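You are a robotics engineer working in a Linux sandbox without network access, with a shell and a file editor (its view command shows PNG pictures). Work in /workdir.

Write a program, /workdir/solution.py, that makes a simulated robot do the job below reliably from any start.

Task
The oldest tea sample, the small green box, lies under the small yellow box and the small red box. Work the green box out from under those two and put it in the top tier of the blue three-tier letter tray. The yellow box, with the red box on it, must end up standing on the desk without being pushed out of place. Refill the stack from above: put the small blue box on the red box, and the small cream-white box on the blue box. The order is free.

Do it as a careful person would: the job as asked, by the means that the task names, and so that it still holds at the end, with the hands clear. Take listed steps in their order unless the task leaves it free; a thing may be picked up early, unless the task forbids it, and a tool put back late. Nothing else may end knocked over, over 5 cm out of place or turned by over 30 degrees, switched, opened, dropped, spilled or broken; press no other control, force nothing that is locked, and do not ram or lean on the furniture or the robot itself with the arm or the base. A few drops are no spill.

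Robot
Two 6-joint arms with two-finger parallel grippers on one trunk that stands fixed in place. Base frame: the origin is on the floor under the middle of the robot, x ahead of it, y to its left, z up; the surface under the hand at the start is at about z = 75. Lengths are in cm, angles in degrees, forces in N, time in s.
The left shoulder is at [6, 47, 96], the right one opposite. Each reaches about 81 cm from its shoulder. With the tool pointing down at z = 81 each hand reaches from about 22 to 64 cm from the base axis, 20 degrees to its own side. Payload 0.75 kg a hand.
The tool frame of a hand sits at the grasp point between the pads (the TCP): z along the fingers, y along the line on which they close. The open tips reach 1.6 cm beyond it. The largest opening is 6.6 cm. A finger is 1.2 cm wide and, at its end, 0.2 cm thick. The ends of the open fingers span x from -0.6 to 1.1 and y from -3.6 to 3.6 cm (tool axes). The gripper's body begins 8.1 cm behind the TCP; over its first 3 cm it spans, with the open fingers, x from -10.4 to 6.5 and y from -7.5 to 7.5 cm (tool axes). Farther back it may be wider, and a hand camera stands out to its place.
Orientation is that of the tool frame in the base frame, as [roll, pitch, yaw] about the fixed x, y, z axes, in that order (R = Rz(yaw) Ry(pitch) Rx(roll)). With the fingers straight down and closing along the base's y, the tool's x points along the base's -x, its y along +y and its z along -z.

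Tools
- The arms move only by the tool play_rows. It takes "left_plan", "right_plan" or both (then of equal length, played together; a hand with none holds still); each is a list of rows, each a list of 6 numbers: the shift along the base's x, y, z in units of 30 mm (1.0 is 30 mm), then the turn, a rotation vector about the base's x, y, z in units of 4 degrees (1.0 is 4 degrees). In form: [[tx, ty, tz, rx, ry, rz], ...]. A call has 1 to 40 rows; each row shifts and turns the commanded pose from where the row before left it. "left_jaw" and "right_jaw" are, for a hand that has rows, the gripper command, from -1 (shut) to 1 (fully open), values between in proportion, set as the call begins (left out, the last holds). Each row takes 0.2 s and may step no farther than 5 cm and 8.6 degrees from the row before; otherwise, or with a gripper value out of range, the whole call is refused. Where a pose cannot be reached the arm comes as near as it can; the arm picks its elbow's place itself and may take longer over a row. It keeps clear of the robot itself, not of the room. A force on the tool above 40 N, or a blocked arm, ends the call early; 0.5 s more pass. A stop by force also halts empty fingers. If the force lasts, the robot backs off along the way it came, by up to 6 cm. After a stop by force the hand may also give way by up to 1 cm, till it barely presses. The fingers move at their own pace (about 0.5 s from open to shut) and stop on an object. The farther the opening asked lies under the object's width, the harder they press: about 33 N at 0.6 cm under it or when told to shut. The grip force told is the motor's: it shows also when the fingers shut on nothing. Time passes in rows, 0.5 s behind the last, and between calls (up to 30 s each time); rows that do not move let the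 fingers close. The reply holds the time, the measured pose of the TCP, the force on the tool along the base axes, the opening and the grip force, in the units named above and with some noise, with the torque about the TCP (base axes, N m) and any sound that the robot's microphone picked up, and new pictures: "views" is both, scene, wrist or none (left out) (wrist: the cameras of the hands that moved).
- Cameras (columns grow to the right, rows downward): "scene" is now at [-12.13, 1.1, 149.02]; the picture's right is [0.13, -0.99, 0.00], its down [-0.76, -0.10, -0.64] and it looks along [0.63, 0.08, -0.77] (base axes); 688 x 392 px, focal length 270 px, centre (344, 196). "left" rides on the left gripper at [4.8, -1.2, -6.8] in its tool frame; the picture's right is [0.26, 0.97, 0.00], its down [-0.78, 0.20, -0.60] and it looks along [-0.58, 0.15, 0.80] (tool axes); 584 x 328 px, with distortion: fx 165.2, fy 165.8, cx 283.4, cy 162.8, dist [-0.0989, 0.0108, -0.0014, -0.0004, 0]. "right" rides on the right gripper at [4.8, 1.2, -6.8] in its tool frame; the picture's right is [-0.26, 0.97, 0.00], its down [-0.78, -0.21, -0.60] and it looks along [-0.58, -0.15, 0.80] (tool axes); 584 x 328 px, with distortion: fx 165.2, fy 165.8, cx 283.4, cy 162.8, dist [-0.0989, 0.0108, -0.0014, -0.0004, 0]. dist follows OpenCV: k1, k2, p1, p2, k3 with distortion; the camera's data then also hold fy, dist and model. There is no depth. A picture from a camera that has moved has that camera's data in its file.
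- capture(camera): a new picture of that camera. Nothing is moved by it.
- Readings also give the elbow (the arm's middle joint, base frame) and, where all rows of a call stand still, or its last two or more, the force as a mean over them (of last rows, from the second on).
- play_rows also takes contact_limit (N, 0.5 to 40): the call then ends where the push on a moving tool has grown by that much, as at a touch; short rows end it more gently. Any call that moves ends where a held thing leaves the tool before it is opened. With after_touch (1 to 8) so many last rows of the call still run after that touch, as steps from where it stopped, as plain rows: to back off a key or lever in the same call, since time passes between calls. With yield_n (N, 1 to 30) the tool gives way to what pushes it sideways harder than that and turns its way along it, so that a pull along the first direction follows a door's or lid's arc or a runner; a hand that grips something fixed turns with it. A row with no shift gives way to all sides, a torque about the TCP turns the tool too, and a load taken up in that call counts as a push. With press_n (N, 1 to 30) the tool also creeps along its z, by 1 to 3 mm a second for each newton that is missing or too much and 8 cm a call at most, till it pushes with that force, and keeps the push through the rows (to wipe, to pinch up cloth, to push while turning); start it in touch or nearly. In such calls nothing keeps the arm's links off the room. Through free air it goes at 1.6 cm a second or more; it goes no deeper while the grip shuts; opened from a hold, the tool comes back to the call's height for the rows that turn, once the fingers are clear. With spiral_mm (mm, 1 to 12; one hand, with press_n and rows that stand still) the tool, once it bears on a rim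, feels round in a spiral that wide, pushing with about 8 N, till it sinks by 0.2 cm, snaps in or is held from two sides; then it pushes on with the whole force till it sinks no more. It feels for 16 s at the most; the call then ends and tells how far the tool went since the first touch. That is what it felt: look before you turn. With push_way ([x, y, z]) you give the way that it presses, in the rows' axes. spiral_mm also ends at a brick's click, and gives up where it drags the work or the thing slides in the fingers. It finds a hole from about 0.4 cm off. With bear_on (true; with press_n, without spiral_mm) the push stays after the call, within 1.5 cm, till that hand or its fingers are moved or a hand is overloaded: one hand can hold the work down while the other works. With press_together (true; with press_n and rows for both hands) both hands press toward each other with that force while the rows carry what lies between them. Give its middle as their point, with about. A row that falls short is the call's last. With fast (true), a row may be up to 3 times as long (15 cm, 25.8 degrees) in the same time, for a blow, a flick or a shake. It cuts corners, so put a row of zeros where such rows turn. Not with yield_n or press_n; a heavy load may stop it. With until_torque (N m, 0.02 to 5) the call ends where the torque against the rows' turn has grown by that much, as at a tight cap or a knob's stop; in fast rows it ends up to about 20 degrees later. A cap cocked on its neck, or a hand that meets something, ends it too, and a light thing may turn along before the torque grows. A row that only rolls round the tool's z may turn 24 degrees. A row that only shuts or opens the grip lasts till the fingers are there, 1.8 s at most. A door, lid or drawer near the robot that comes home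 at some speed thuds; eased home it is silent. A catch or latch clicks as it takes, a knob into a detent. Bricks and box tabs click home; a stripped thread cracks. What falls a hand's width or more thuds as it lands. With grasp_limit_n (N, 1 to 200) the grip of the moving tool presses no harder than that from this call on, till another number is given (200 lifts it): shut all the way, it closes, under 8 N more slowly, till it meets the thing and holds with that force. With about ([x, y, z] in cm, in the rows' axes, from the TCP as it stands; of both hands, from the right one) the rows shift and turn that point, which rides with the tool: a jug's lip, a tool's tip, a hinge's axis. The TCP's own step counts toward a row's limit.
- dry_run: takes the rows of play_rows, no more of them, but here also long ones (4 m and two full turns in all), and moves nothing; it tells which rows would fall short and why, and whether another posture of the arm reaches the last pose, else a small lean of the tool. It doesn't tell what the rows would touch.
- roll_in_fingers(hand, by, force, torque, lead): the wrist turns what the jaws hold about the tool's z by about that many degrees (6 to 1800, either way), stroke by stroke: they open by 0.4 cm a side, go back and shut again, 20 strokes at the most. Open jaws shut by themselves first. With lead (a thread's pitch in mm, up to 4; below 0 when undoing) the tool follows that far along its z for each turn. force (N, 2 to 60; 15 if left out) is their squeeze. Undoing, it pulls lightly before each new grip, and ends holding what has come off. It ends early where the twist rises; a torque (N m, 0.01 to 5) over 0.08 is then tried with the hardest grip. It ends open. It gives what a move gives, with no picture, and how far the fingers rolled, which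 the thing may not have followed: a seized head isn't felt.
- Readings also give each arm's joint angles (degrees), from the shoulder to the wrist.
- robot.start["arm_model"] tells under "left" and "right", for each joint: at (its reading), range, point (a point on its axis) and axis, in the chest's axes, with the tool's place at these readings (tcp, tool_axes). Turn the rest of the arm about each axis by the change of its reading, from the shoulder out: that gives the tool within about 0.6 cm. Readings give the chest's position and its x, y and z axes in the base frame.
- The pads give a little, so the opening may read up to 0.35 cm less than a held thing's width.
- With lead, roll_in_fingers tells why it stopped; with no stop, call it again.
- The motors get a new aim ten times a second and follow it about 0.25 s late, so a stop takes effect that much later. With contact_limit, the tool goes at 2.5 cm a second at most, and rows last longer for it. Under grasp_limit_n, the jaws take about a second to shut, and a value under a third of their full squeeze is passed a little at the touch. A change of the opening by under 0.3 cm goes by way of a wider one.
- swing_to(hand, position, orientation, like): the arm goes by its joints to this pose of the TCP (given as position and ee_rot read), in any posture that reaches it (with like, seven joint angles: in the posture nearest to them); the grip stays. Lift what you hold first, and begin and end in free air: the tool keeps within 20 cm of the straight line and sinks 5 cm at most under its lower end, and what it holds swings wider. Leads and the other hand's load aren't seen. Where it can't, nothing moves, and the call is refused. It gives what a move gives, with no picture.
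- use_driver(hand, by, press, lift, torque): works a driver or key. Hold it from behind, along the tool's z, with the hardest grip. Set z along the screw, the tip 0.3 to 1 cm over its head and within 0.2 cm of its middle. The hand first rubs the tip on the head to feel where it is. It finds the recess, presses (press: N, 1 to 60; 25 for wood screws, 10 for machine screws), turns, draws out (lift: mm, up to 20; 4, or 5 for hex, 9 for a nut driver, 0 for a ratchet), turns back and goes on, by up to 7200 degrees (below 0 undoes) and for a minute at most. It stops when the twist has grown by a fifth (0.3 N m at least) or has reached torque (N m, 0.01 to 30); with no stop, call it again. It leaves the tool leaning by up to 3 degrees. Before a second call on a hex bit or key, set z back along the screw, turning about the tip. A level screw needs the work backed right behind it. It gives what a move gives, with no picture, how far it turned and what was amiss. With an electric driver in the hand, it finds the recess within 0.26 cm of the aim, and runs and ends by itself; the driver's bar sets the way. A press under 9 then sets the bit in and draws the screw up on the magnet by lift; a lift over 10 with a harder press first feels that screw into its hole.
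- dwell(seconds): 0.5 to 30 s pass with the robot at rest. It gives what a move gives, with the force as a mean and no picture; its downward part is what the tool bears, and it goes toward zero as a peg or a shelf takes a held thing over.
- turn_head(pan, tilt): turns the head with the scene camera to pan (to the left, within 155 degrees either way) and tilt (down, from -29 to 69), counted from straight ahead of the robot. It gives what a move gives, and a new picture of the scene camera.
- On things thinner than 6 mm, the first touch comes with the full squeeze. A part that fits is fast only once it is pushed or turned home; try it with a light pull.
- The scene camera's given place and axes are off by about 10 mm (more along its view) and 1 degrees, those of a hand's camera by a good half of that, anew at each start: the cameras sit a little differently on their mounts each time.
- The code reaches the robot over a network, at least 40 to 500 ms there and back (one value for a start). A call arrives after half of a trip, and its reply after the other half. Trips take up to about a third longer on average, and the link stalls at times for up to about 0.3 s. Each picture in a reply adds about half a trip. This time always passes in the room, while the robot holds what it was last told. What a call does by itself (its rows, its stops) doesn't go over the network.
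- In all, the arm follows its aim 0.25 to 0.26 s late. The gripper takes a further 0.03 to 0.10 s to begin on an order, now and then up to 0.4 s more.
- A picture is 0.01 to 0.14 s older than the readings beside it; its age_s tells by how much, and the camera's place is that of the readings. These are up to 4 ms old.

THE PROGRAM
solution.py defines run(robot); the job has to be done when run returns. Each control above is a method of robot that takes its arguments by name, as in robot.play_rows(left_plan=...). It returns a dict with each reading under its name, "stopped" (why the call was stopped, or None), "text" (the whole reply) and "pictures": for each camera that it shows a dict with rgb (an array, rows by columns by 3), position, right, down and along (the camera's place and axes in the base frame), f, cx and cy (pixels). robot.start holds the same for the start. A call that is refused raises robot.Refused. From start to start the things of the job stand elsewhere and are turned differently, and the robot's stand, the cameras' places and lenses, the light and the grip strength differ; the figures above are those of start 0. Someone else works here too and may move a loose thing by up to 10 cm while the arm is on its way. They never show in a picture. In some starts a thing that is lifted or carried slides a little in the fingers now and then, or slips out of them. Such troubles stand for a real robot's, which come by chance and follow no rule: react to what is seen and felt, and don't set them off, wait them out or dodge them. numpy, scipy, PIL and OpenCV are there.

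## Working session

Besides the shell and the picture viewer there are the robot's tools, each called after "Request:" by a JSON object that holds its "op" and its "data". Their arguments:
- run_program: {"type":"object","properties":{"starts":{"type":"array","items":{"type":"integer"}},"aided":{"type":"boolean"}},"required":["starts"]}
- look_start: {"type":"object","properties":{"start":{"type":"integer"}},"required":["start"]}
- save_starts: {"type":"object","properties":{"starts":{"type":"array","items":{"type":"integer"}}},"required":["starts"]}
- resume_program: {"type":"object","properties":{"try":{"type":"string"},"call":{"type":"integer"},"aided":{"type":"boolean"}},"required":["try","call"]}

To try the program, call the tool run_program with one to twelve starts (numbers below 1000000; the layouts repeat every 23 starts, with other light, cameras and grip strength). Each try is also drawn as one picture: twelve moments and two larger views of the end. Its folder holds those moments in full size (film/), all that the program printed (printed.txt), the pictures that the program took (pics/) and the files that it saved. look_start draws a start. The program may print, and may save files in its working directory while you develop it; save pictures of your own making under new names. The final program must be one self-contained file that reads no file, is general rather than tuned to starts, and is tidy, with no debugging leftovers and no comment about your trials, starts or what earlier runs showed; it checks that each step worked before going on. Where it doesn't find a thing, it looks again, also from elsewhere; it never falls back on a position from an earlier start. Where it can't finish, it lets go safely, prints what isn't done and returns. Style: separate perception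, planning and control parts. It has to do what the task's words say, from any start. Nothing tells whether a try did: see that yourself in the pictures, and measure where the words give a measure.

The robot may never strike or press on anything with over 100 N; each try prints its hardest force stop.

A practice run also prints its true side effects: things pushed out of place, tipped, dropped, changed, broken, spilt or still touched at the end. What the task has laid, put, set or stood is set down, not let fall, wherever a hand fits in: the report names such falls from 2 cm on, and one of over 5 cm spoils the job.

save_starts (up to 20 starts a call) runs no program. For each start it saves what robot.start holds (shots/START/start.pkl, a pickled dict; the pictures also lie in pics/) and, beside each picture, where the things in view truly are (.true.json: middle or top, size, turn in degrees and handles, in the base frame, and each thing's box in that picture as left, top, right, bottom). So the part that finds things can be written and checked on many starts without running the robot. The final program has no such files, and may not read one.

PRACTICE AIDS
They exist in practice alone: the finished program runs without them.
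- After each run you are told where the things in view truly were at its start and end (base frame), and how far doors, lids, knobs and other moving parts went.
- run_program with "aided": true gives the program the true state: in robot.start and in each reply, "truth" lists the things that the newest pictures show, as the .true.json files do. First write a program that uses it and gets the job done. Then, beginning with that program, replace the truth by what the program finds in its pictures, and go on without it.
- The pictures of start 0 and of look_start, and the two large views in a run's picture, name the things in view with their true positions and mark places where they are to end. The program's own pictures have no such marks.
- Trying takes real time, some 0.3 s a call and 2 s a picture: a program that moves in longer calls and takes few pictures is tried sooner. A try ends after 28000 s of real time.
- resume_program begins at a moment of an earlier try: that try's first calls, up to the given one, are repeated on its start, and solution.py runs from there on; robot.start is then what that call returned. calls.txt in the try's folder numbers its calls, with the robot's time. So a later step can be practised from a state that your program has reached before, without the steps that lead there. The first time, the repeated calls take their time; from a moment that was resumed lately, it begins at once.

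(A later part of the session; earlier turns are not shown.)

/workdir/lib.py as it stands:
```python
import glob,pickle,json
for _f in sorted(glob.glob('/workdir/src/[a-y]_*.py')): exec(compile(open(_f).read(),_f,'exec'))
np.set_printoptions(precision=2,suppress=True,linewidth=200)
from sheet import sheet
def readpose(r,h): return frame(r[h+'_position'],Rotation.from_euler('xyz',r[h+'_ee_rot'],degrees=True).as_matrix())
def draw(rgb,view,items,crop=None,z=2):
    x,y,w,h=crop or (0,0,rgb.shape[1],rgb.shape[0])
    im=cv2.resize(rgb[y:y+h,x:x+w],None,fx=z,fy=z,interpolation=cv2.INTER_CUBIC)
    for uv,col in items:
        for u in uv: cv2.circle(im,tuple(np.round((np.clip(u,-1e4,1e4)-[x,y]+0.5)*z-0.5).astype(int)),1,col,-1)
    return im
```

```bash
cd /workdir && sed -n '/close_in/,/TROUBLE/p' runs/009_start4/trace.txt | cut -c1-200; sed -n '/line_up/,/TROUBLE/p' runs/009_start2/trace.txt | cut -c1-200; python3 show.py 009_start4 4 5 6; cp view/s.png view/s1.png; python3 show.py 009_start2 1 2 3 4
```

```text
> close_in left yellow Grasp(flip=0, tilt=-10, back=-1.8, up=1.7, lean=0) 
  #14 t33 l n3 to (33.87 5.81 89.07 az0.3 t-10.0) miss [-0.08  0.06  0.04] [-0.1  0.  -0.1] F[ 2. -4.  7.] w6.59 [20] 
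  #15 t34 l n3 to (33.87 5.81 87.20 az0.3 t-10.0) miss [ 0.03  0.04 -0.07] [-0.1  0.  -0.1] F[ 1. -4.  6.] w6.59 [20] 
  #16 t36 l n3 to (33.87 5.81 85.32 az0.3 t-10.0) miss [0.09 0.   0.  ] [-0.1  0.   0. ] F[ 3. -3.  6.] w6.59 [20] 
  #17 t37 l n3 to (33.87 5.81 83.45 az0.3 t-10.0) miss [0.09 0.01 0.09] [0.  0.  0.1] F[ 3. -3.  6.] w6.59 [20] 
  #18 jaw l 0.0 -> w5.76 moved [-0.02  0.02 -0.05  0.1   0.    0.19] F[ 3. -4.  6.]
  #19 t40 l n3 to (33.94 5.84 84.79 az0.6 t-10.0) miss [-0.2   0.24 -1.29] [ 0.8  0.6 -0.1] F[-2.  3. -3.] w5.79  
  #20 t42 l n3 to (33.94 5.84 84.79 az0.6 t-10.0) miss [-0.19  0.24 -0.8 ] [ 1.3  0.9 -0.1] F[-3.  5. -7.] w5.76  
  #21 t43 l n2 to (33.94 5.84 84.79 az0.6 t-10.0) miss [ 0.04 -0.06 -0.29] [ 0.1 -0.1 -0.1] F[ 15. -21.  -4.] w5.76  
  #22 t44 l n1 to (33.94 5.84 84.79 az0.6 t-10.0) miss [ 0.07 -0.08 -0.13] [ 0.  -0.2 -0.1] F[ 11. -15.  -6.] w5.76  
  #23 t46 l n4 to (36.24 5.87 84.79 az0.6 t-10.0) miss [-0.15 -0.15  1.79] [-1.4 -1.2  0.3] F[-14.  18.  -0.] w5.76  
  #24 t47 l n3 to (36.24 5.87 84.79 az0.6 t-10.0) miss [0.07 0.01 0.22] [-0.2  0.2  0. ] F[-12.  15.   0.] w5.76  
  #25 t48 l n1 to (36.24 5.87 84.79 az0.6 t-10.0) miss [ 0.08  0.05 -0.09] [ 0.1  0.3 -0. ] F[-14.  19.   0.] w5.76  
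  #26 t50 r n4 to (28.08 5.78 88.90 az0.3 t50.0) miss [-0.32  0.    0.31] [ 0.2  0.  -0.2] F[-1.  3.  5.] w6.59  
  #27 t51 r n1 to (28.08 5.78 88.90 az0.3 t50.0) miss [-0.02 -0.03 -0.  ] [0.2 0.  0.2] F[-1.  2.  5.] w6.59  
> line_up right green Grasp(flip=0, tilt=50, back=2.6, up=1.75, lean=8) 
  #28 t52 r n1 to (28.35 5.78 86.97 az0.3 t50.0) miss [ 0.05  0.01 -0.01] [-0.1 -0.1  0. ] F[-1. -2.  6.] w6.59  
LOOK 5 #29 [ 0.16 -0.76 -0.75 -1.46  1.01 -3.41] green[s1.00 n18 31.9 6.1 0] blue[s1.00 n33 46.6 -11.3 134] white[s0.94 n47 31.7 -10.3 94] tray[s0.79 n27 65.2 2.5 180] yellow[s0.75 n33 34.3 5.9 1] cpu
  #30 t54 r n2 to (28.58 6.12 84.00 az0.4 t50.0) miss [ 0.18 -0.1   0.02] [ 0.1 -0.  -0.7] F[0. 1. 6.] w6.59  
LOOK 6 #31 [ 0.07 -0.02  0.04  0.32 -0.24 -0.12] green[s0.83 n24 31.7 6.2 0] blue[s1.00 n21 46.6 -11.2 135] white[s0.88 n44 31.8 -10.3 94] tray[s0.93 n14 65.5 2.3 179] yellow[s0.67 n47 34.2 5.9 1] cpu
  #32 t57 r n2 to (28.70 6.19 82.02 az0.1 t50.0) miss [-0.   -0.12 -0.09] [0.  0.1 0.3] F[-1. -6.  5.] w6.59  
  #33 t58 r n1 to (28.70 6.19 82.02 az0.1 t50.0) miss [ 0.06  0.04 -0.14] [-0.2 -0.1  0.4] F[ -2. -21.   4.] w6.59  
  #34 t59 r n1 to (28.70 6.19 82.02 az0.1 t50.0) miss [ 0.02 -0.04 -0.05] [-0.3 -0.2 -0.1] F[ -1. -20.   5.] w6.59  
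LOOK 7 #35 [-0.07  0.12  0.56  1.24  0.54 -0.07] green[s0.85 n34 32.7 6.1 89] blue[s0.90 n11 46.8 -11.2 135] white[s0.75 n30 31.9 -10.7 93] tray[s0.75 n21 65.3 2.4 -179] cpu 2.2
TROUBLE line_up the green box has moved
> line_up left yellow Grasp(flip=0, tilt=-10, back=-1.8, up=1.7, lean=0) 
  #8 t24 l n1 to (33.74 1.14 96.95 az0.3 t-10.0) miss [ 0.06 -0.05  0.04] [ 0.1 -0.1 -0.1] F[-17.  25.  -8.] w6.61  
LOOK 2 #9 [ 0.44  0.43 -0.19  1.85 -0.62 -5.35] green[s1.00 n36 32.1 1.1 0] blue[s0.86 n39 28.9 -11.4 79] white[s0.98 n49 31.6 -22.2 111] tray[s1.00 n73 65.0 -2.4 -180] cpu 0.6
  #10 t27 l n2 to (33.89 1.09 93.45 az0.1 t-10.0) miss [-0.26 -0.01 -1.95] [ 1.5  1.1 -0.5] F[ 19. -27.   1.] w6.61  
  #11 t28 l n1 to (33.89 1.09 93.45 az0.1 t-10.0) miss [-0.18 -0.18 -0.45] [0.4 0.4 0.3] F[-0.  0. -8.] w6.61  
LOOK 3 #12 [-0.2   0.04 -0.05 -0.02 -0.3  -0.21] green[s1.00 n36 31.9 1.1 0] blue[s0.72 n32 28.8 -11.4 79] white[s0.96 n47 31.6 -22.2 111] tray[s0.98 n50 64.8 -2.3 -180] cpu 0.6
  #13 t31 l n2 to (33.75 1.09 90.95 az0.3 t-10.0) miss [ 0.05 -0.06  0.49] [-0.1 -0.1  0.1] F[ 17. -26.   2.] w6.61  
  #14 t32 l n1 to (33.75 1.09 90.95 az0.3 t-10.0) miss [-0.03  0.04 -0.09] [ 0.1 -0.1  0.2] F[ 17. -26.   2.] w6.61  
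LOOK 4 #15 [-0.13 -0.01 -0.02 -0.07 -0.12 -0.18] green[s0.97 n35 31.9 1.1 0] blue[s0.63 n27 28.8 -11.4 79] white[s0.91 n42 31.5 -22.2 112] tray[s1.00 n51 64.8 -2.3 -180] cpu 0.6
> close_in left yellow Grasp(flip=0, tilt=-10, back=-1.8, up=1.7, lean=0) 
  #16 t35 l n3 to (33.65 1.09 89.07 az0.1 t-10.0) miss [-0.02  0.15  0.11] [-0.7 -0.3 -0. ] F[ 15. -23.   0.] w6.61 [20] 
  #17 t36 l n3 to (33.65 1.09 87.20 az0.1 t-10.0) miss [ 0.12 -0.1   1.73] [-1.4 -0.7  0. ] F[ 3. -3.  4.] w6.61 [20] 
  #18 t38 l n3 to (33.65 1.09 92.95 az0.1 t-10.0) miss [-0.09  0.23 -0.57] [ 0.3  0.5 -0.1] F[-12.  17.  -6.] w6.61  
  #19 t39 l n1 to (33.65 1.09 92.95 az0.1 t-10.0) miss [0.1  0.09 0.2 ] [-0.1 -0.2 -0.1] F[-12.  19.  -4.] w6.61  
TROUBLE close_in a finger met the yellow box: None
```

View /workdir/view/s1.png

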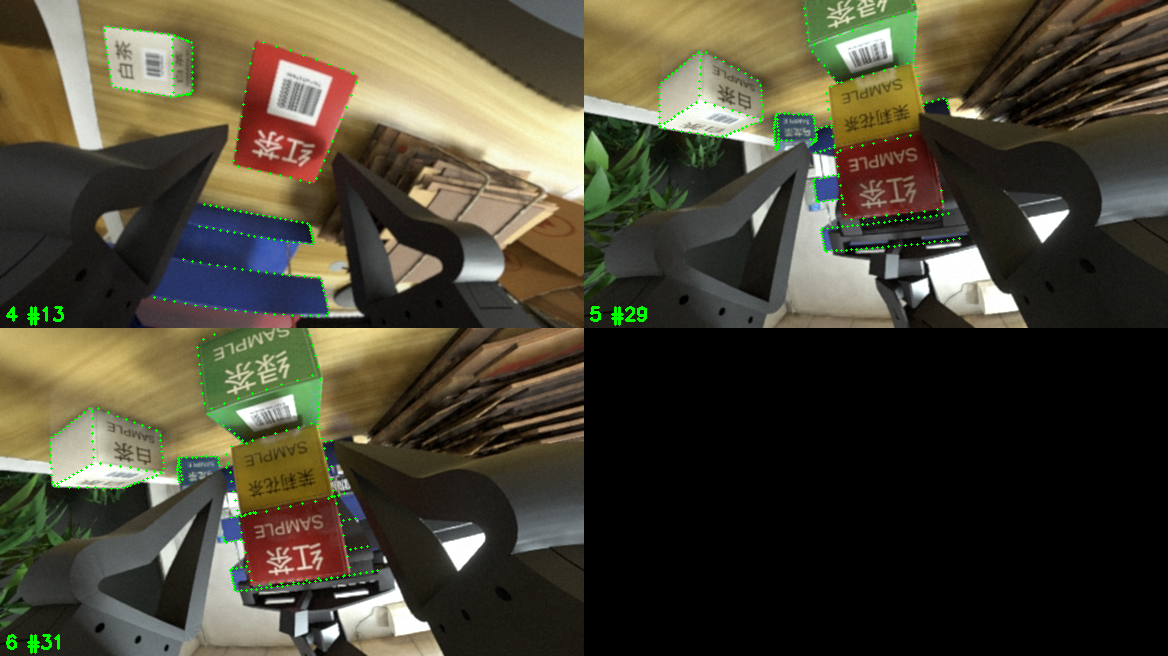

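```bash
cd /workdir; ls; ls runs; wc -l src/*; cat build.sh; cat src/a_geometry.py
```

```text
K.npy
K2.npy
build.sh
colours.py
dev_tail.py
devhead.py
feas.py
fing.py
fing0.py
fing1.py
geo0.py
lib.py
meanf.py
ov.py
pics
pl.py
runs
shape.py
sheet.py
shots
show.py
solution.py
src
start0
t_find.py
t_map.py
t_obs.py
t_path.py
t_pl.py
t_plan.py
t_re.py
tr.py
truecam.py
truthw.py
view
vis0.py
003_start0
004_start3
005_start4
006_start4
007_start4
008_start4
009_start2
009_start4
  205 src/a_geometry.py
  422 src/b_perception.py
  201 src/c_planning.py
   99 src/d_control.py
  224 src/e_task.py
 1151 total
#!/bin/bash
cd /workdir; cat src/[a-y]_*.py > solution.py
[ "$1" = final ] || cat dev_tail.py >> solution.py
python3 -c "import solution"
"""Works the green tea box out from under its stack, files it in the letter tray, refills the stack.

The left hand holds the yellow box, with the red one on it, just clear of the green box while the
right hand slides that out, and then sets the two down where they stood. Every grip and set-down is
lined up with the hand's own camera. Lengths are in cm, angles in degrees, poses are 4 x 4 matrices.
"""
import itertools
from dataclasses import dataclass

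import cv2
import numpy as np
from scipy.spatial import cKDTree
from scipy.spatial.transform import Rotation

# ======================================================================================
# Geometry
# ======================================================================================

DESK = 75.0
BOX = np.array([3.75, 3.0, 2.25])      # half sizes of a tea box: length, width, height
TIER = np.array([12.0, 15.0, 2.5])     # half sizes of a tier of the tray
TIER_PITCH = 10.8
TOP_FLOOR = 2 * TIER_PITCH + 0.4       # heights of the top tier's floor and rim over the desk
TOP_RIM = 2 * TIER_PITCH + 2 * TIER[2]
OPEN = 6.6
HANDS = ("left", "right")

# Sections of a finger in the tool frame: z, x from, x to, inner and outer y beyond half the opening.
FINGER = np.array([[-7.5, -1.7, 2.1, 0.55, 2.55], [-5.6, -1.7, 2.1, 0.55, 2.55],
                   [-5.2, -2.6, 3.1, 0.55, 2.55], [-4.0, -2.5, 3.0, 0.45, 2.4],
                   [-2.0, -1.6, 2.0, 0.3, 1.8], [0.0, -0.9, 1.3, 0.1, 0.9],
                   [1.6, -0.4, 0.9, 0.0, 0.25]])
TIP = 1.6


def rot(vector):
    return Rotation.from_rotvec(vector, degrees=True).as_matrix()


def rotvec(matrix):
    return Rotation.from_matrix(matrix).as_rotvec(degrees=True)


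def frame(position=(0, 0, 0), rotation=np.eye(3)):
    pose = np.eye(4)
    pose[:3, :3], pose[:3, 3] = rotation, position
    return pose


def level(position, yaw):
    return frame(position, rot([0, 0, yaw]))


def inverse(pose):
    return frame(-pose[:3, :3].T @ pose[:3, 3], pose[:3, :3].T)


def apply(pose, points):
    return points @ pose[:3, :3].T + pose[:3, 3]


def twist(step, pivot):
    """The motion that turns by step[3:] about the pivot and then shifts by step[:3]."""
    turn = rot(step[3:])
    return frame(pivot + step[:3] - turn @ pivot, turn)


def difference(start, end):
    """The shift and the rotation vector that lead from one pose to another."""
    return np.r_[end[:3, 3] - start[:3, 3], rotvec(end[:3, :3] @ start[:3, :3].T)]


def stepped(pose, step):
    return twist(np.asarray(step, float), pose[:3, 3]) @ pose


def shifted(pose, shift):
    return frame(pose[:3, 3] + shift, pose[:3, :3])


def between(start, end, pace):
    """Evenly spaced poses that lead from start to end, at most pace cm or twice as many degrees apart."""
    step = difference(start, end)
    count = max(1, int(np.ceil(max(np.linalg.norm(step[:3]), np.linalg.norm(step[3:]) / 2) / pace)))
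    return [stepped(start, step * (index + 1) / count) for index in range(count)]


def heading(pose):
    """The direction in plan that lies square to the pose's y axis: a box's or a hand's yaw."""
    return np.degrees(np.arctan2(-pose[0, 1], pose[1, 1]))


def wrap(angle, period=360):
    return (angle + period / 2) % period - period / 2


def ramp(value, zero, one):
    return np.clip((value - zero) / (one - zero), 0, 1)


class Thing:
    """A rigid thing made of cuboids, each given by its middle and its half sizes."""

    def __init__(self, colour, pose, parts, doubt=(0.0, 0.0)):
        self.colour, self.pose = colour, pose
        self.parts = [(np.array(middle, float), np.array(half, float)) for middle, half in parts]
        self.doubt = doubt      # how well its place and its yaw are known

    @property
    def place(self):
        return self.pose[:3, 3]

    def at(self, pose):
        return type(self)(self.colour, pose, self.parts, self.doubt)

    def moved(self, motion):
        return self.at(motion @ self.pose)

    def corners(self):
        signs = np.array(list(itertools.product((-1, 1), repeat=3)))
        return apply(self.pose, np.vstack([middle + signs * half for middle, half in self.parts]))

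    def distance(self, points):
        """Signed distance of the points from its surface."""
        local = apply(inverse(self.pose), points)
        beyond = [np.abs(local - middle) - half for middle, half in self.parts]
        return np.min([np.linalg.norm(np.maximum(b, 0), axis=-1) + np.minimum(b.max(-1), 0)
                       for b in beyond], axis=0)

    def hides(self, eye, points):
        """Which of the points it hides from the eye."""
        back = inverse(self.pose)
        start = apply(back, eye)
        rays = apply(back, points) - start + 1e-9
        hidden = np.zeros(len(points), bool)
        for middle, half in self.parts:
            low, high = (middle - half + 0.08 - start) / rays, (middle + half - 0.08 - start) / rays
            enter, leave = np.minimum(low, high).max(1), np.maximum(low, high).min(1)
            hidden |= (enter < leave) & (enter > 0) & (enter < 1)
        return hidden

    def edges(self, eye):
        """Points on the edges that face the eye, each with its edge's direction and, where the
        edge is part of the outline, the direction that leads out of the outline."""
        found = []
        for middle, half in self.parts:
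            seen_from = apply(inverse(self.pose), eye) - middle
            for axis, side, other_side in itertools.product(range(3), (-1, 1), (-1, 1)):
                signs = np.roll([0, side, other_side], axis)
                faces = np.count_nonzero(signs * seen_from > half)
                if not faces:
                    continue
                along = np.eye(3)[axis]
                outward = np.cross(along, signs * half - seen_from)
                outward *= (faces == 1) * np.sign(outward @ signs) / np.linalg.norm(outward)
                end = half[axis] - 0.4
                steps = np.linspace(-end, end, int(np.ceil(4 * end ** 0.7)))
                points = middle + signs * half + steps[:, None] * along
                found += [(point, along, outward) for point in points]
        points, along, outward = np.array(found).transpose(1, 0, 2)
        turn = self.pose[:3, :3].T
        return apply(self.pose, points), along @ turn, outward @ turn


class Tray(Thing):
    """The letter tray: to a hand it is a block with a rim, to a camera three tiers."""

    def edges(self, eye):
        tiers = [((0, 0, TIER[2] + tier * TIER_PITCH), TIER) for tier in range(3)]
        return Thing(self.colour, self.pose, tiers).edges(eye)


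def letter_tray(pose, doubt=(1.5, 3.0)):
    parts = [((0, 0, TOP_FLOOR / 2), (*TIER[:2], TOP_FLOOR / 2))]
    for axis, side in itertools.product((0, 1), (-1, 1)):
        middle, half = np.array([0, 0, TOP_RIM - TIER[2]]), TIER.copy()
        middle[axis], half[axis] = side * (TIER[axis] - 0.2), 0.2
        parts.append((middle, half))
    return Tray("tray", pose, parts, doubt)


def tea_box(colour, pose, doubt=(1.0, 5.0)):
    return Thing(colour, pose, [((0, 0, 0), BOX)], doubt)


def cuboid(pose, half):
    return Thing("dark", pose, [((0, 0, 0), half)])


DESKTOP = cuboid(frame((50, 0, DESK - 5)), (100, 100, 5))
# The plate on which the robot's own arms are mounted.
PLATE = cuboid(frame((-2.5, 0, 80.0)), (20, 48, 3.3))
# A hand behind its fingers, in the tool frame: rail, motor, the two camera housings, wrist.
HOUSINGS = [cuboid(frame(middle, rot([0, lean, 0])), half) for middle, half, lean in (
    ((0.25, 0, -8.7), (1.95, 7.5, 1.2), 0), ((-0.65, 0, -11.45), (2.85, 2.5, 1.55), 0),
    ((5.1, 0, -8.0), (0.8, 2.2, 0.8), -36), ((-8.3, 0, -11.3), (2.1, 2.2, 1.3), 25),
    ((0, 0, -17.5), (2.6, 2.6, 4.5), 0))]


def hand_parts(pose, opening):
    """A hand as cuboids, for the other hand to keep clear of and for cameras not to look through."""
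    fingers = [cuboid(frame(((x0 + x1) / 2, side * (opening / 2 + y1 / 2), (z + upper[0]) / 2)),
                      ((x1 - x0) / 2, y1 / 2, (upper[0] - z) / 2))
               for (z, x0, x1, _, y1), upper in itertools.pairwise(FINGER[[0, 2, 4, 5, 6]]) for side in (-1, 1)]
    return [part.moved(pose) for part in fingers + HOUSINGS]
```

```bash
cd /workdir; cat src/b_perception.py
```

```text
# ======================================================================================
# Perception
# ======================================================================================

# Corners of a fingertip's outline as the hand's camera sees it: x, y beyond half the opening, z.
TIP_OUTLINE = np.array([[1.54, 1.29, -1.5], [0.9, 0.0, 1.6], [-0.12, 0.0, 1.6], [-1.1, 0.21, -1.5]])
# The part of the desk that is searched for things: from, to.
SEARCHED = np.array([[19.0, -40.0], [75.0, 35.0]])


def sample(image, pixels):
    """The image's values at the pixels (an array of at least two dimensions plus u, v)."""
    flat = pixels.reshape(len(pixels), -1, 2).astype(np.float32)
    values = cv2.remap(image, flat[..., 0], flat[..., 1], cv2.INTER_LINEAR)
    return values.reshape(pixels.shape[:-1] + image.shape[2:])


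def colour_maps(image):
    """For each colour of the job, how well each pixel fits it (0 to 1)."""
    hue, sat, value = cv2.split(cv2.cvtColor(image / 255, cv2.COLOR_RGB2HSV))

    def band(low, high, soft):
        return ramp(np.abs(wrap(hue - (low + high) / 2)) - (high - low) / 2, soft, -soft)

    wooden = (hue > 30) & (hue < 50) & (sat > 0.35) & (sat < 0.7) & (value > 0.3)
    wood = np.median(sat[wooden]) if wooden.any() else 0.55
    lit = ramp(value, 0.06, 0.12)
    maps = {"red": band(-22, 16, 4) * ramp(sat, 0.14, 0.28) * lit,
            "green": band(60, 165, 5) * ramp(sat, 0.15, 0.28) * lit,
            "yellow": band(35, 60, 3) * ramp(sat, wood + 0.08, wood + 0.2) * lit,
            "blue": band(185, 220, 3) * ramp(sat, 0.12, 0.28) * lit,
            "tray": band(220, 250, 3) * ramp(sat, 0.22, 0.38) * lit,
            "white": ramp(sat, 0.8 * wood, 0.55 * wood) * ramp(value, 0.25, 0.42),
            "dark": ramp(value * (1 + 2 * sat * band(15, 65, 5)), 0.6, 0.42)
            * ramp(value * sat, 0.16, 0.1)}
    maps["grey"] = ramp(sat, 0.7 * wood, 0.45 * wood) * ramp(value, 0.15, 0.3)
    return {name: fit.astype(np.float32) for name, fit in maps.items()}


class Fingertips:
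    """The outline of a hand's two fingertips, in the tool frame."""
    colour = "dark"

    def __init__(self, opening, pose=np.eye(4)):
        self.opening, self.pose = opening, pose

    def at(self, pose):
        return Fingertips(self.opening, pose)

    def hides(self, eye, points):
        return np.zeros(len(points), bool)

    def edges(self, eye):
        found = []
        for side, (start, end) in itertools.product((-1, 1), itertools.pairwise(TIP_OUTLINE)):
            start, end, middle = ((point + (0, self.opening / 2, 0)) * (1, side, 1)
                                  for point in (start, end, np.array([0.3, 0.5, 0.0])))
            along = (end - start) / np.linalg.norm(end - start)
            outward = np.cross(along, start - eye)
            outward *= np.sign(outward @ (start - middle)) / np.linalg.norm(outward)
            found += [(point, along, outward) for point in np.linspace(start, end, 12)[1:-1]]
        return tuple(np.array(found).transpose(1, 0, 2))


class PlateFront(Thing):
    """The front edges of the robot's own plate: a landmark that every camera can see."""

    def edges(self, eye):
        points, along, outward = super().edges(eye)
        front = (points[:, 0] > self.place[0]) & (np.abs(along[:, 1]) > 0.9)
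        return points[front], along[front], outward[front]


class View:
    """One picture, with its lens and what is derived from its pixels."""

    def __init__(self, picture):
        self.image = cv2.GaussianBlur(picture["rgb"].astype(np.float32), (0, 0), 0.6)
        self.size = np.array(self.image.shape[1::-1])
        self.focal = np.array([picture["f"], picture.get("fy", picture["f"])])
        self.centre = np.array([picture["cx"], picture["cy"]])
        self.dist = np.array(picture.get("dist", np.zeros(5)), float)
        axes = np.array([picture["right"], picture["down"], picture["along"]]).T
        self.stated = frame(picture["position"], Rotation.from_matrix(axes).as_matrix())
        self.pure = colour_maps(self.image)
        # Labels, glare and deep shade take a box's colour away, so grey counts by half.
        self.colours = {name: fit if name in ("white", "dark") else np.maximum(fit, self.pure["grey"] / 2)
                        for name, fit in self.pure.items()}
        self.gradient = [cv2.Sobel(self.image, cv2.CV_32F, *order) / 8 for order in ((1, 0), (0, 1))]
        self.free_depth = np.full(self.image.shape[:2], 1e3, np.float32)

    def pixels(self, local):
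        """Projects points given in the camera's own frame."""
        depth = np.maximum(local[..., 2], 0.05)
        x, y = (np.clip(local[..., axis] / depth, -4, 4) for axis in (0, 1))
        k1, k2, p1, p2, k3 = self.dist
        r2 = x * x + y * y
        gain = 1 + r2 * (k1 + r2 * (k2 + r2 * k3))
        bent = np.stack([x * gain + 2 * p1 * x * y + p2 * (r2 + 2 * x * x),
                         y * gain + 2 * p2 * x * y + p1 * (r2 + 2 * y * y)], -1)
        return bent * self.focal + self.centre

    def project(self, camera, points):
        return self.pixels(apply(inverse(camera), points))

    def mask(self, mount, corners):
        """Notes where, and from what depth on, a convex body on the hand blocks the view."""
        local = apply(inverse(mount), corners)
        depth = np.full_like(self.free_depth, 1e3)
        hull = cv2.convexHull(np.round(self.pixels(local)).astype(np.int32))
        cv2.fillConvexPoly(depth, hull, float(local[:, 2].mean()))
        self.free_depth = np.minimum(self.free_depth, cv2.erode(depth, np.ones((7, 7))))

    def mask_fingers(self, mount, opening):
        for side, sections in itertools.product((-1, 1), itertools.pairwise(FINGER)):
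            self.mask(mount, np.array([(x, side * (opening / 2 + y), z) for z, *span in sections
                                       for x in span[:2] for y in span[2:]]))

    def shows(self, camera, points, blockers):
        """Which of the points lie in the picture with nothing known in front of them."""
        local = apply(inverse(camera), points)
        pixels = self.pixels(local)
        shown = (local[:, 2] > 1) & (pixels > 3).all(1) & (pixels < self.size - 4).all(1)
        shown &= sample(self.free_depth, pixels[:, None])[:, 0] > local[:, 2]
        for thing in blockers:
            shown &= ~thing.hides(camera[:3, 3], points)
        return shown


@dataclass
class Guess:
    """A pose as expected: how far it may be off (shift, turn), and the point it would turn about."""
    pose: np.ndarray
    sigma: np.ndarray
    pivot: np.ndarray

    def motion(self, step):
        return twist(step * self.sigma, self.pivot)


def spread(shift, turn):
    return np.repeat([shift, turn], 3).astype(float)


def planar(shift, turn):
    return np.array([shift, shift, 0, 0, 0, turn], float)


@dataclass
class Match:
    """Edges of a group of things, paired with edges in a picture."""
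    points: np.ndarray      # on the things, as they were expected to lie
    pixels: np.ndarray
    normals: np.ndarray
    weights: np.ndarray
    group: Guess
    state: np.ndarray       # errors of the camera and of the group, in units of their sigmas
    support: float = 0.0    # share of the outline in view that the picture bears out
    seen: float = 0.0       # length of outline borne out, in sample points

    @property
    def good(self):
        return self.support > 0.55 and self.seen > 10

    @property
    def merit(self):
        return self.support ** 2 * self.seen

    @property
    def motion(self):
        """What takes the group from where it was believed to where it is seen."""
        return self.group.motion(self.state[6:]) @ self.group.pose


class Tracker:
    """Fits the edges of a rigid group of things to one picture."""

    def __init__(self, view, camera, things, group, blockers=()):
        self.view, self.camera, self.things, self.group = view, camera, things, group
        self.blockers = list(blockers)
        self.random = np.random.default_rng(0)

    def edges(self, state, in_view=True):
        """The camera relative to the unmoved group, and the edge points that it would see."""
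        camera = self.camera.motion(state[:6]) @ self.camera.pose
        back = inverse(self.group.motion(state[6:]))
        camera, blockers = back @ camera, [thing.moved(back) for thing in self.blockers]
        found = [thing.edges(camera[:3, 3]) for thing in self.things]
        colours = np.concatenate([[t.colour] * len(f[0]) for t, f in zip(self.things, found)])
        points, along, outward = (np.concatenate(column) for column in zip(*found))
        if in_view:
            keep = self.view.shows(camera, points, self.things + blockers)
        else:
            keep = ~np.any([t.hides(camera[:3, 3], points) for t in self.things + blockers], axis=0)
            local = apply(inverse(camera), points)
            keep &= (local[:, 2] > 1) & (abs(self.view.pixels(local) - self.view.size / 2)
                                         < self.view.size / 2 + 30).all(1)
        return camera, points[keep], along[keep], outward[keep], colours[keep]

    def project_many(self, states, points):
        eye, group = states[:, :6] * self.camera.sigma, states[:, 6:] * self.group.sigma
        moved = (points - self.group.pivot) @ rot(group[:, 3:]).transpose(0, 2, 1)
        moved += (self.group.pivot + group[:, :3] - eye[:, :3] - self.camera.pivot)[:, None]
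        return self.view.pixels(apply(inverse(self.camera.pose),
                                      moved @ rot(eye[:, 3:]) + self.camera.pivot))

    def search(self, widths=(1.3, 1.0, 0.7, 0.5, 0.35, 0.25), count=700):
        """Cross-entropy search for the state whose outline best encloses the things' colours."""
        mean, cover, best = np.zeros(12), np.eye(12) * 1.5, 0.0
        for width in widths:
            camera, points, _, outward, colours = self.edges(mean, in_view=False)
            outline = np.flatnonzero(outward.any(1))
            if len(outline) < 6:
                return mean, 0.0
            outline = outline[::1 + len(outline) // 70]
            points, outward, colours = points[outline], outward[outline], colours[outline]
            depths = apply(inverse(camera), points)[:, 2]
            reach = max(1.3, width * self.view.focal[0] / np.median(depths))
            offsets = outward * (reach * depths / self.view.focal[0])[:, None]
            known = (self.view.free_depth > depths.min()).astype(np.float32)
            states = self.random.multivariate_normal(mean, cover, count, method="cholesky")
            scores = -0.004 * (states ** 2).sum(1)
            for colour in sorted(set(colours)):
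                own = colours == colour
                blurred = cv2.GaussianBlur(self.view.colours[colour], (0, 0), reach / 2)
                inner, outer = (sample(np.dstack([blurred, known]),
                                       self.project_many(states, points[own] + sign * offsets[own]))
                                for sign in (-1, 1))
                contrast = (inner[..., 0] - outer[..., 0]) * inner[..., 1] * outer[..., 1]
                scores += contrast.sum(1) / len(points)
            elite = np.argsort(-scores)[:count // 16]
            mean, best = states[elite].mean(0), scores[elite[0]]
            cover = 1.3 * np.cov(states[elite].T) + 0.08 * cover
        return mean, best

    def pair(self, state, reach):
        """Pairs each edge point with the likeliest edge across it in the picture."""
        camera, points, along, outward, colours = self.edges(state)
        if len(points) < 8:
            return None
        view = self.view
        pixels = view.project(camera, points)
        tangents = view.project(camera, points + 0.02 * along) - pixels
        lengths = np.linalg.norm(tangents, axis=1)
        tangents /= lengths[:, None] + 1e-9
        normals = tangents[:, ::-1] * (1, -1)
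        flip = ((view.project(camera, points + 0.02 * outward) - pixels) * normals).sum(1) < 0
        normals[flip] *= -1
        offsets = np.arange(-8, 8.01, 0.25)
        line = pixels[:, None] + offsets[:, None] * normals[:, None]
        across = sum(sample(view.gradient[axis], line + side * tangents[:, None]) * normals[:, None, [axis]]
                     for axis in (0, 1) for side in (-1, 0, 1))
        strength = np.linalg.norm(across, axis=-1) / 3
        peaks = (strength >= np.roll(strength, 1, 1)) & (strength >= np.roll(strength, -1, 1))
        outline = outward.any(1)
        inner, outer = np.zeros((2,) + strength.shape)
        for colour in set(colours):
            own = colours == colour
            inner[own], outer[own] = (sample(view.colours[colour], line[own] + side * normals[own, None])
                                      for side in (-2, 2))
        fits = np.where(outline[:, None], (0.15 + 0.85 * inner) * (1 - 0.6 * outer), 0.4)
        merit = peaks * fits * strength / (strength + 12)
        chosen = np.arange(len(points)), (merit * np.exp(-0.5 * (offsets / reach) ** 2)).argmax(1)
        density = np.minimum(1, lengths / 0.02 / 3)
        match = Match(points, line[chosen], normals, merit[chosen] * density, self.group, state)
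        good = (np.abs(offsets[chosen[1]]) <= 1.25) & (strength[chosen] > 5) & (inner[chosen] > 0.3)
        match.seen = (good * density)[outline].sum()
        match.support = match.seen / max(density[outline].sum(), 1)
        return match

    def track(self, state=None):
        """The group's match in the picture, or None where too little of it is in view."""
        if state is None:
            state, _ = self.search()
        for reach in (4.0, 3.0, 2.2, 1.6, 1.3, 1.2):
            match = self.pair(state, reach)
            if match is None:
                return None
            state = adjust(self.view, self.camera, [match], state, reach / 2.5)[0]
        return self.pair(state, 1.2)


def adjust(view, camera, matches, state, tolerance=0.6):
    """Robust least squares for the camera's error and that of each matched group.

    Returns these errors, in units of their sigmas, and their covariance."""
    def misses(match, state):
        relative = inverse(match.group.motion(state[6:])) @ camera.motion(state[:6]) @ camera.pose
        return ((view.project(relative, match.points) - match.pixels) * match.normals).sum(1)

    state = state.copy()
    for _ in range(4):
        normal, slope = np.eye(len(state)), state.copy()
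        for index, match in enumerate(matches):
            own = np.r_[0:6, 6 + 6 * index:12 + 6 * index]
            miss = misses(match, state[own])
            jacobian = np.array([misses(match, state[own] + 1e-4 * step) - miss
                                 for step in np.eye(12)]).T / 1e-4
            weights = 2 * match.weights / (1 + (miss / (1.5 * tolerance)) ** 2)
            normal[np.ix_(own, own)] += jacobian.T @ (jacobian * weights[:, None])
            slope[own] += jacobian.T @ (weights * miss)
        state -= np.linalg.solve(normal, slope)
    return state, np.linalg.inv(normal)


def calibrate(view, mount, opening):
    """The camera's true place on its hand, from where the fingertips show; None if they don't."""
    camera = Guess(mount, spread(0.45, 0.55), mount[:3, 3])
    tracker = Tracker(view, camera, [Fingertips(opening)], Guess(np.eye(4), np.zeros(6), np.zeros(3)))
    best = max(filter(None, (tracker.track() for _ in range(4))), key=lambda match: match.seen, default=None)
    return camera.motion(best.state[:6]) @ mount if best and best.support > 0.8 else None


def likely_places(view, camera, things, count):
    """Where on the desk the picture shows patches of the things' colours, of about their size."""
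    grid = np.stack(np.meshgrid(*(np.arange(*span, 0.5) for span in SEARCHED.T), [0.0]), -1)[:, :, 0]
    towards = camera[:3, 3] - np.r_[SEARCHED.mean(0), DESK]
    score = 1.0
    for thing in things:
        eye = thing.place + towards
        points = thing.edges(eye)[0]
        points = points[~np.any([other.hides(eye, points) for other in things], axis=0)]
        local = apply(inverse(camera), grid + points.mean(0) - things[0].place * (1, 1, 0))
        fit = sample(view.pure[thing.colour], view.pixels(local)) * (local[..., 2] > 1)
        size = 2 * thing.parts[0][1][:2].min()
        score = score * np.maximum(cv2.GaussianBlur(fit, (0, 0), size / 2)
                                   - 0.7 * cv2.GaussianBlur(fit, (0, 0), size * 1.5), 0)
    peaks = (score == cv2.dilate(score, np.ones((7, 7)))) & (score > 0.04 ** len(things))
    return grid[peaks][np.argsort(-score[peaks])[:count]]


def locate(view, camera, things, blockers=(), count=5):
    """Searches the whole desk for a group of things; returns the best match, or None."""
    origin = things[0].place * (1, 1, 0)
    size = things[0].parts[0][1][:2].min()
    matches = []
    for place, yaw in itertools.product(likely_places(view, camera.pose, things, count), (0, 45, 90, 135)):
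        move = level(place, yaw) @ inverse(level(origin, heading(things[0].pose)))
        group = Guess(move, planar(1 + size / 4, 15), place)
        moved = [thing.moved(move) for thing in things]
        matches.append(Tracker(view, camera, moved, group, blockers).track())
    return max(filter(None, matches), key=lambda match: match.merit, default=None)


def refit_held(view, mount, box):
    """Fits a held box, given in the tool frame; returns it as it is seen, or None."""
    camera = Guess(mount, spread(0.03, 0.15), mount[:3, 3])
    slide = Guess(np.eye(4), np.array([0.5, 0.1, 0.5, 1.0, 5.0, 1.0]), np.array([0, 0, 0.5]))
    match = Tracker(view, camera, [box], slide).track()
    return box.moved(match.motion) if match and match.good else None


class World:
    """What is known of the things that stand on the desk, by colour."""

    def __init__(self):
        self.things = {}
        self.groups = []        # colours of the things that stand together, from the bottom up
        self.lost = set()       # colours of the things whose place isn't known

    def __getitem__(self, colour):
        return self.things[colour]

    def group_of(self, colour):
        return next(group for group in self.groups if colour in group)

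    def add(self, thing, on=None):
        self.things[thing.colour] = thing
        if on:
            self.group_of(on).append(thing.colour)
        else:
            self.groups.append([thing.colour])

    def remove(self, colour):
        self.group_of(colour).remove(colour)
        self.groups = [group for group in self.groups if group]
        return self.things.pop(colour)

    def others(self, *colours):
        return [PLATE] + [thing for colour, thing in self.things.items()
                          if colour not in self.lost.union(colours)]

    def match(self, view, camera, group, blockers, sought):
        """Fits a group where it is believed to be; a sought one also anywhere else on the desk."""
        things = [self[colour] for colour in group]
        guess = Guess(np.eye(4), planar(*things[0].doubt), things[0].place)
        tracker = Tracker(view, camera, things, guess, self.others(*group) + blockers)
        expected = group[0] not in self.lost and len(tracker.edges(np.zeros(12))[1]) >= 12
        near = tracker.track() if expected else None
        if sought and not (near and near.good and near.support > 0.75):
            far = locate(view, camera, things, tracker.blockers)
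            if far and far.good and not (near and near.good and far.merit < 1.5 * near.merit):
                return far
        return near if near and near.good else None

    def observe(self, view, camera, blockers=(), sought=()):
        """Updates the things from one picture.

        Returns the matches by colour, the camera's error and the doubt that is left about it."""
        found = [(group, self.match(view, camera, group, list(blockers), set(group) & set(sought)))
                 for group in self.groups]
        found = [(group, match) for group, match in found if match]
        plate = Tracker(view, camera, [PlateFront("dark", PLATE.pose, PLATE.parts)],
                        Guess(np.eye(4), planar(0.2, 0.2), PLATE.place),
                        self.others()[1:] + list(blockers)).track()
        matches = [match for _, match in found] + ([plate] if plate and plate.good else [])
        state = np.zeros(6 + 6 * len(matches))
        for tolerance in (30, 5, 1.5, 0.6):
            state, cover = adjust(view, camera, matches, state, tolerance)
        sigmas = np.sqrt(np.diag(cover)).reshape(-1, 6)
        for (group, match), own, sigma in zip(found, state[6:].reshape(-1, 6), sigmas[1:]):
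            match.state = np.r_[state[:6], own]
            away = np.linalg.norm(match.group.pivot[:2] - camera.pose[:2, 3]) + camera.pose[2, 3] - DESK
            sigma = sigma * match.group.sigma
            self.lost -= set(group)
            for colour in group:
                self.things[colour] = self[colour].moved(match.motion)
                self[colour].doubt = (max(*sigma[:2], 0.2 + 0.008 * away), max(sigma[5], 1 + 0.03 * away))
        seen = {colour: match for group, match in found for colour in group}
        return seen, camera.motion(state[:6]), sigmas[0] * camera.sigma
```

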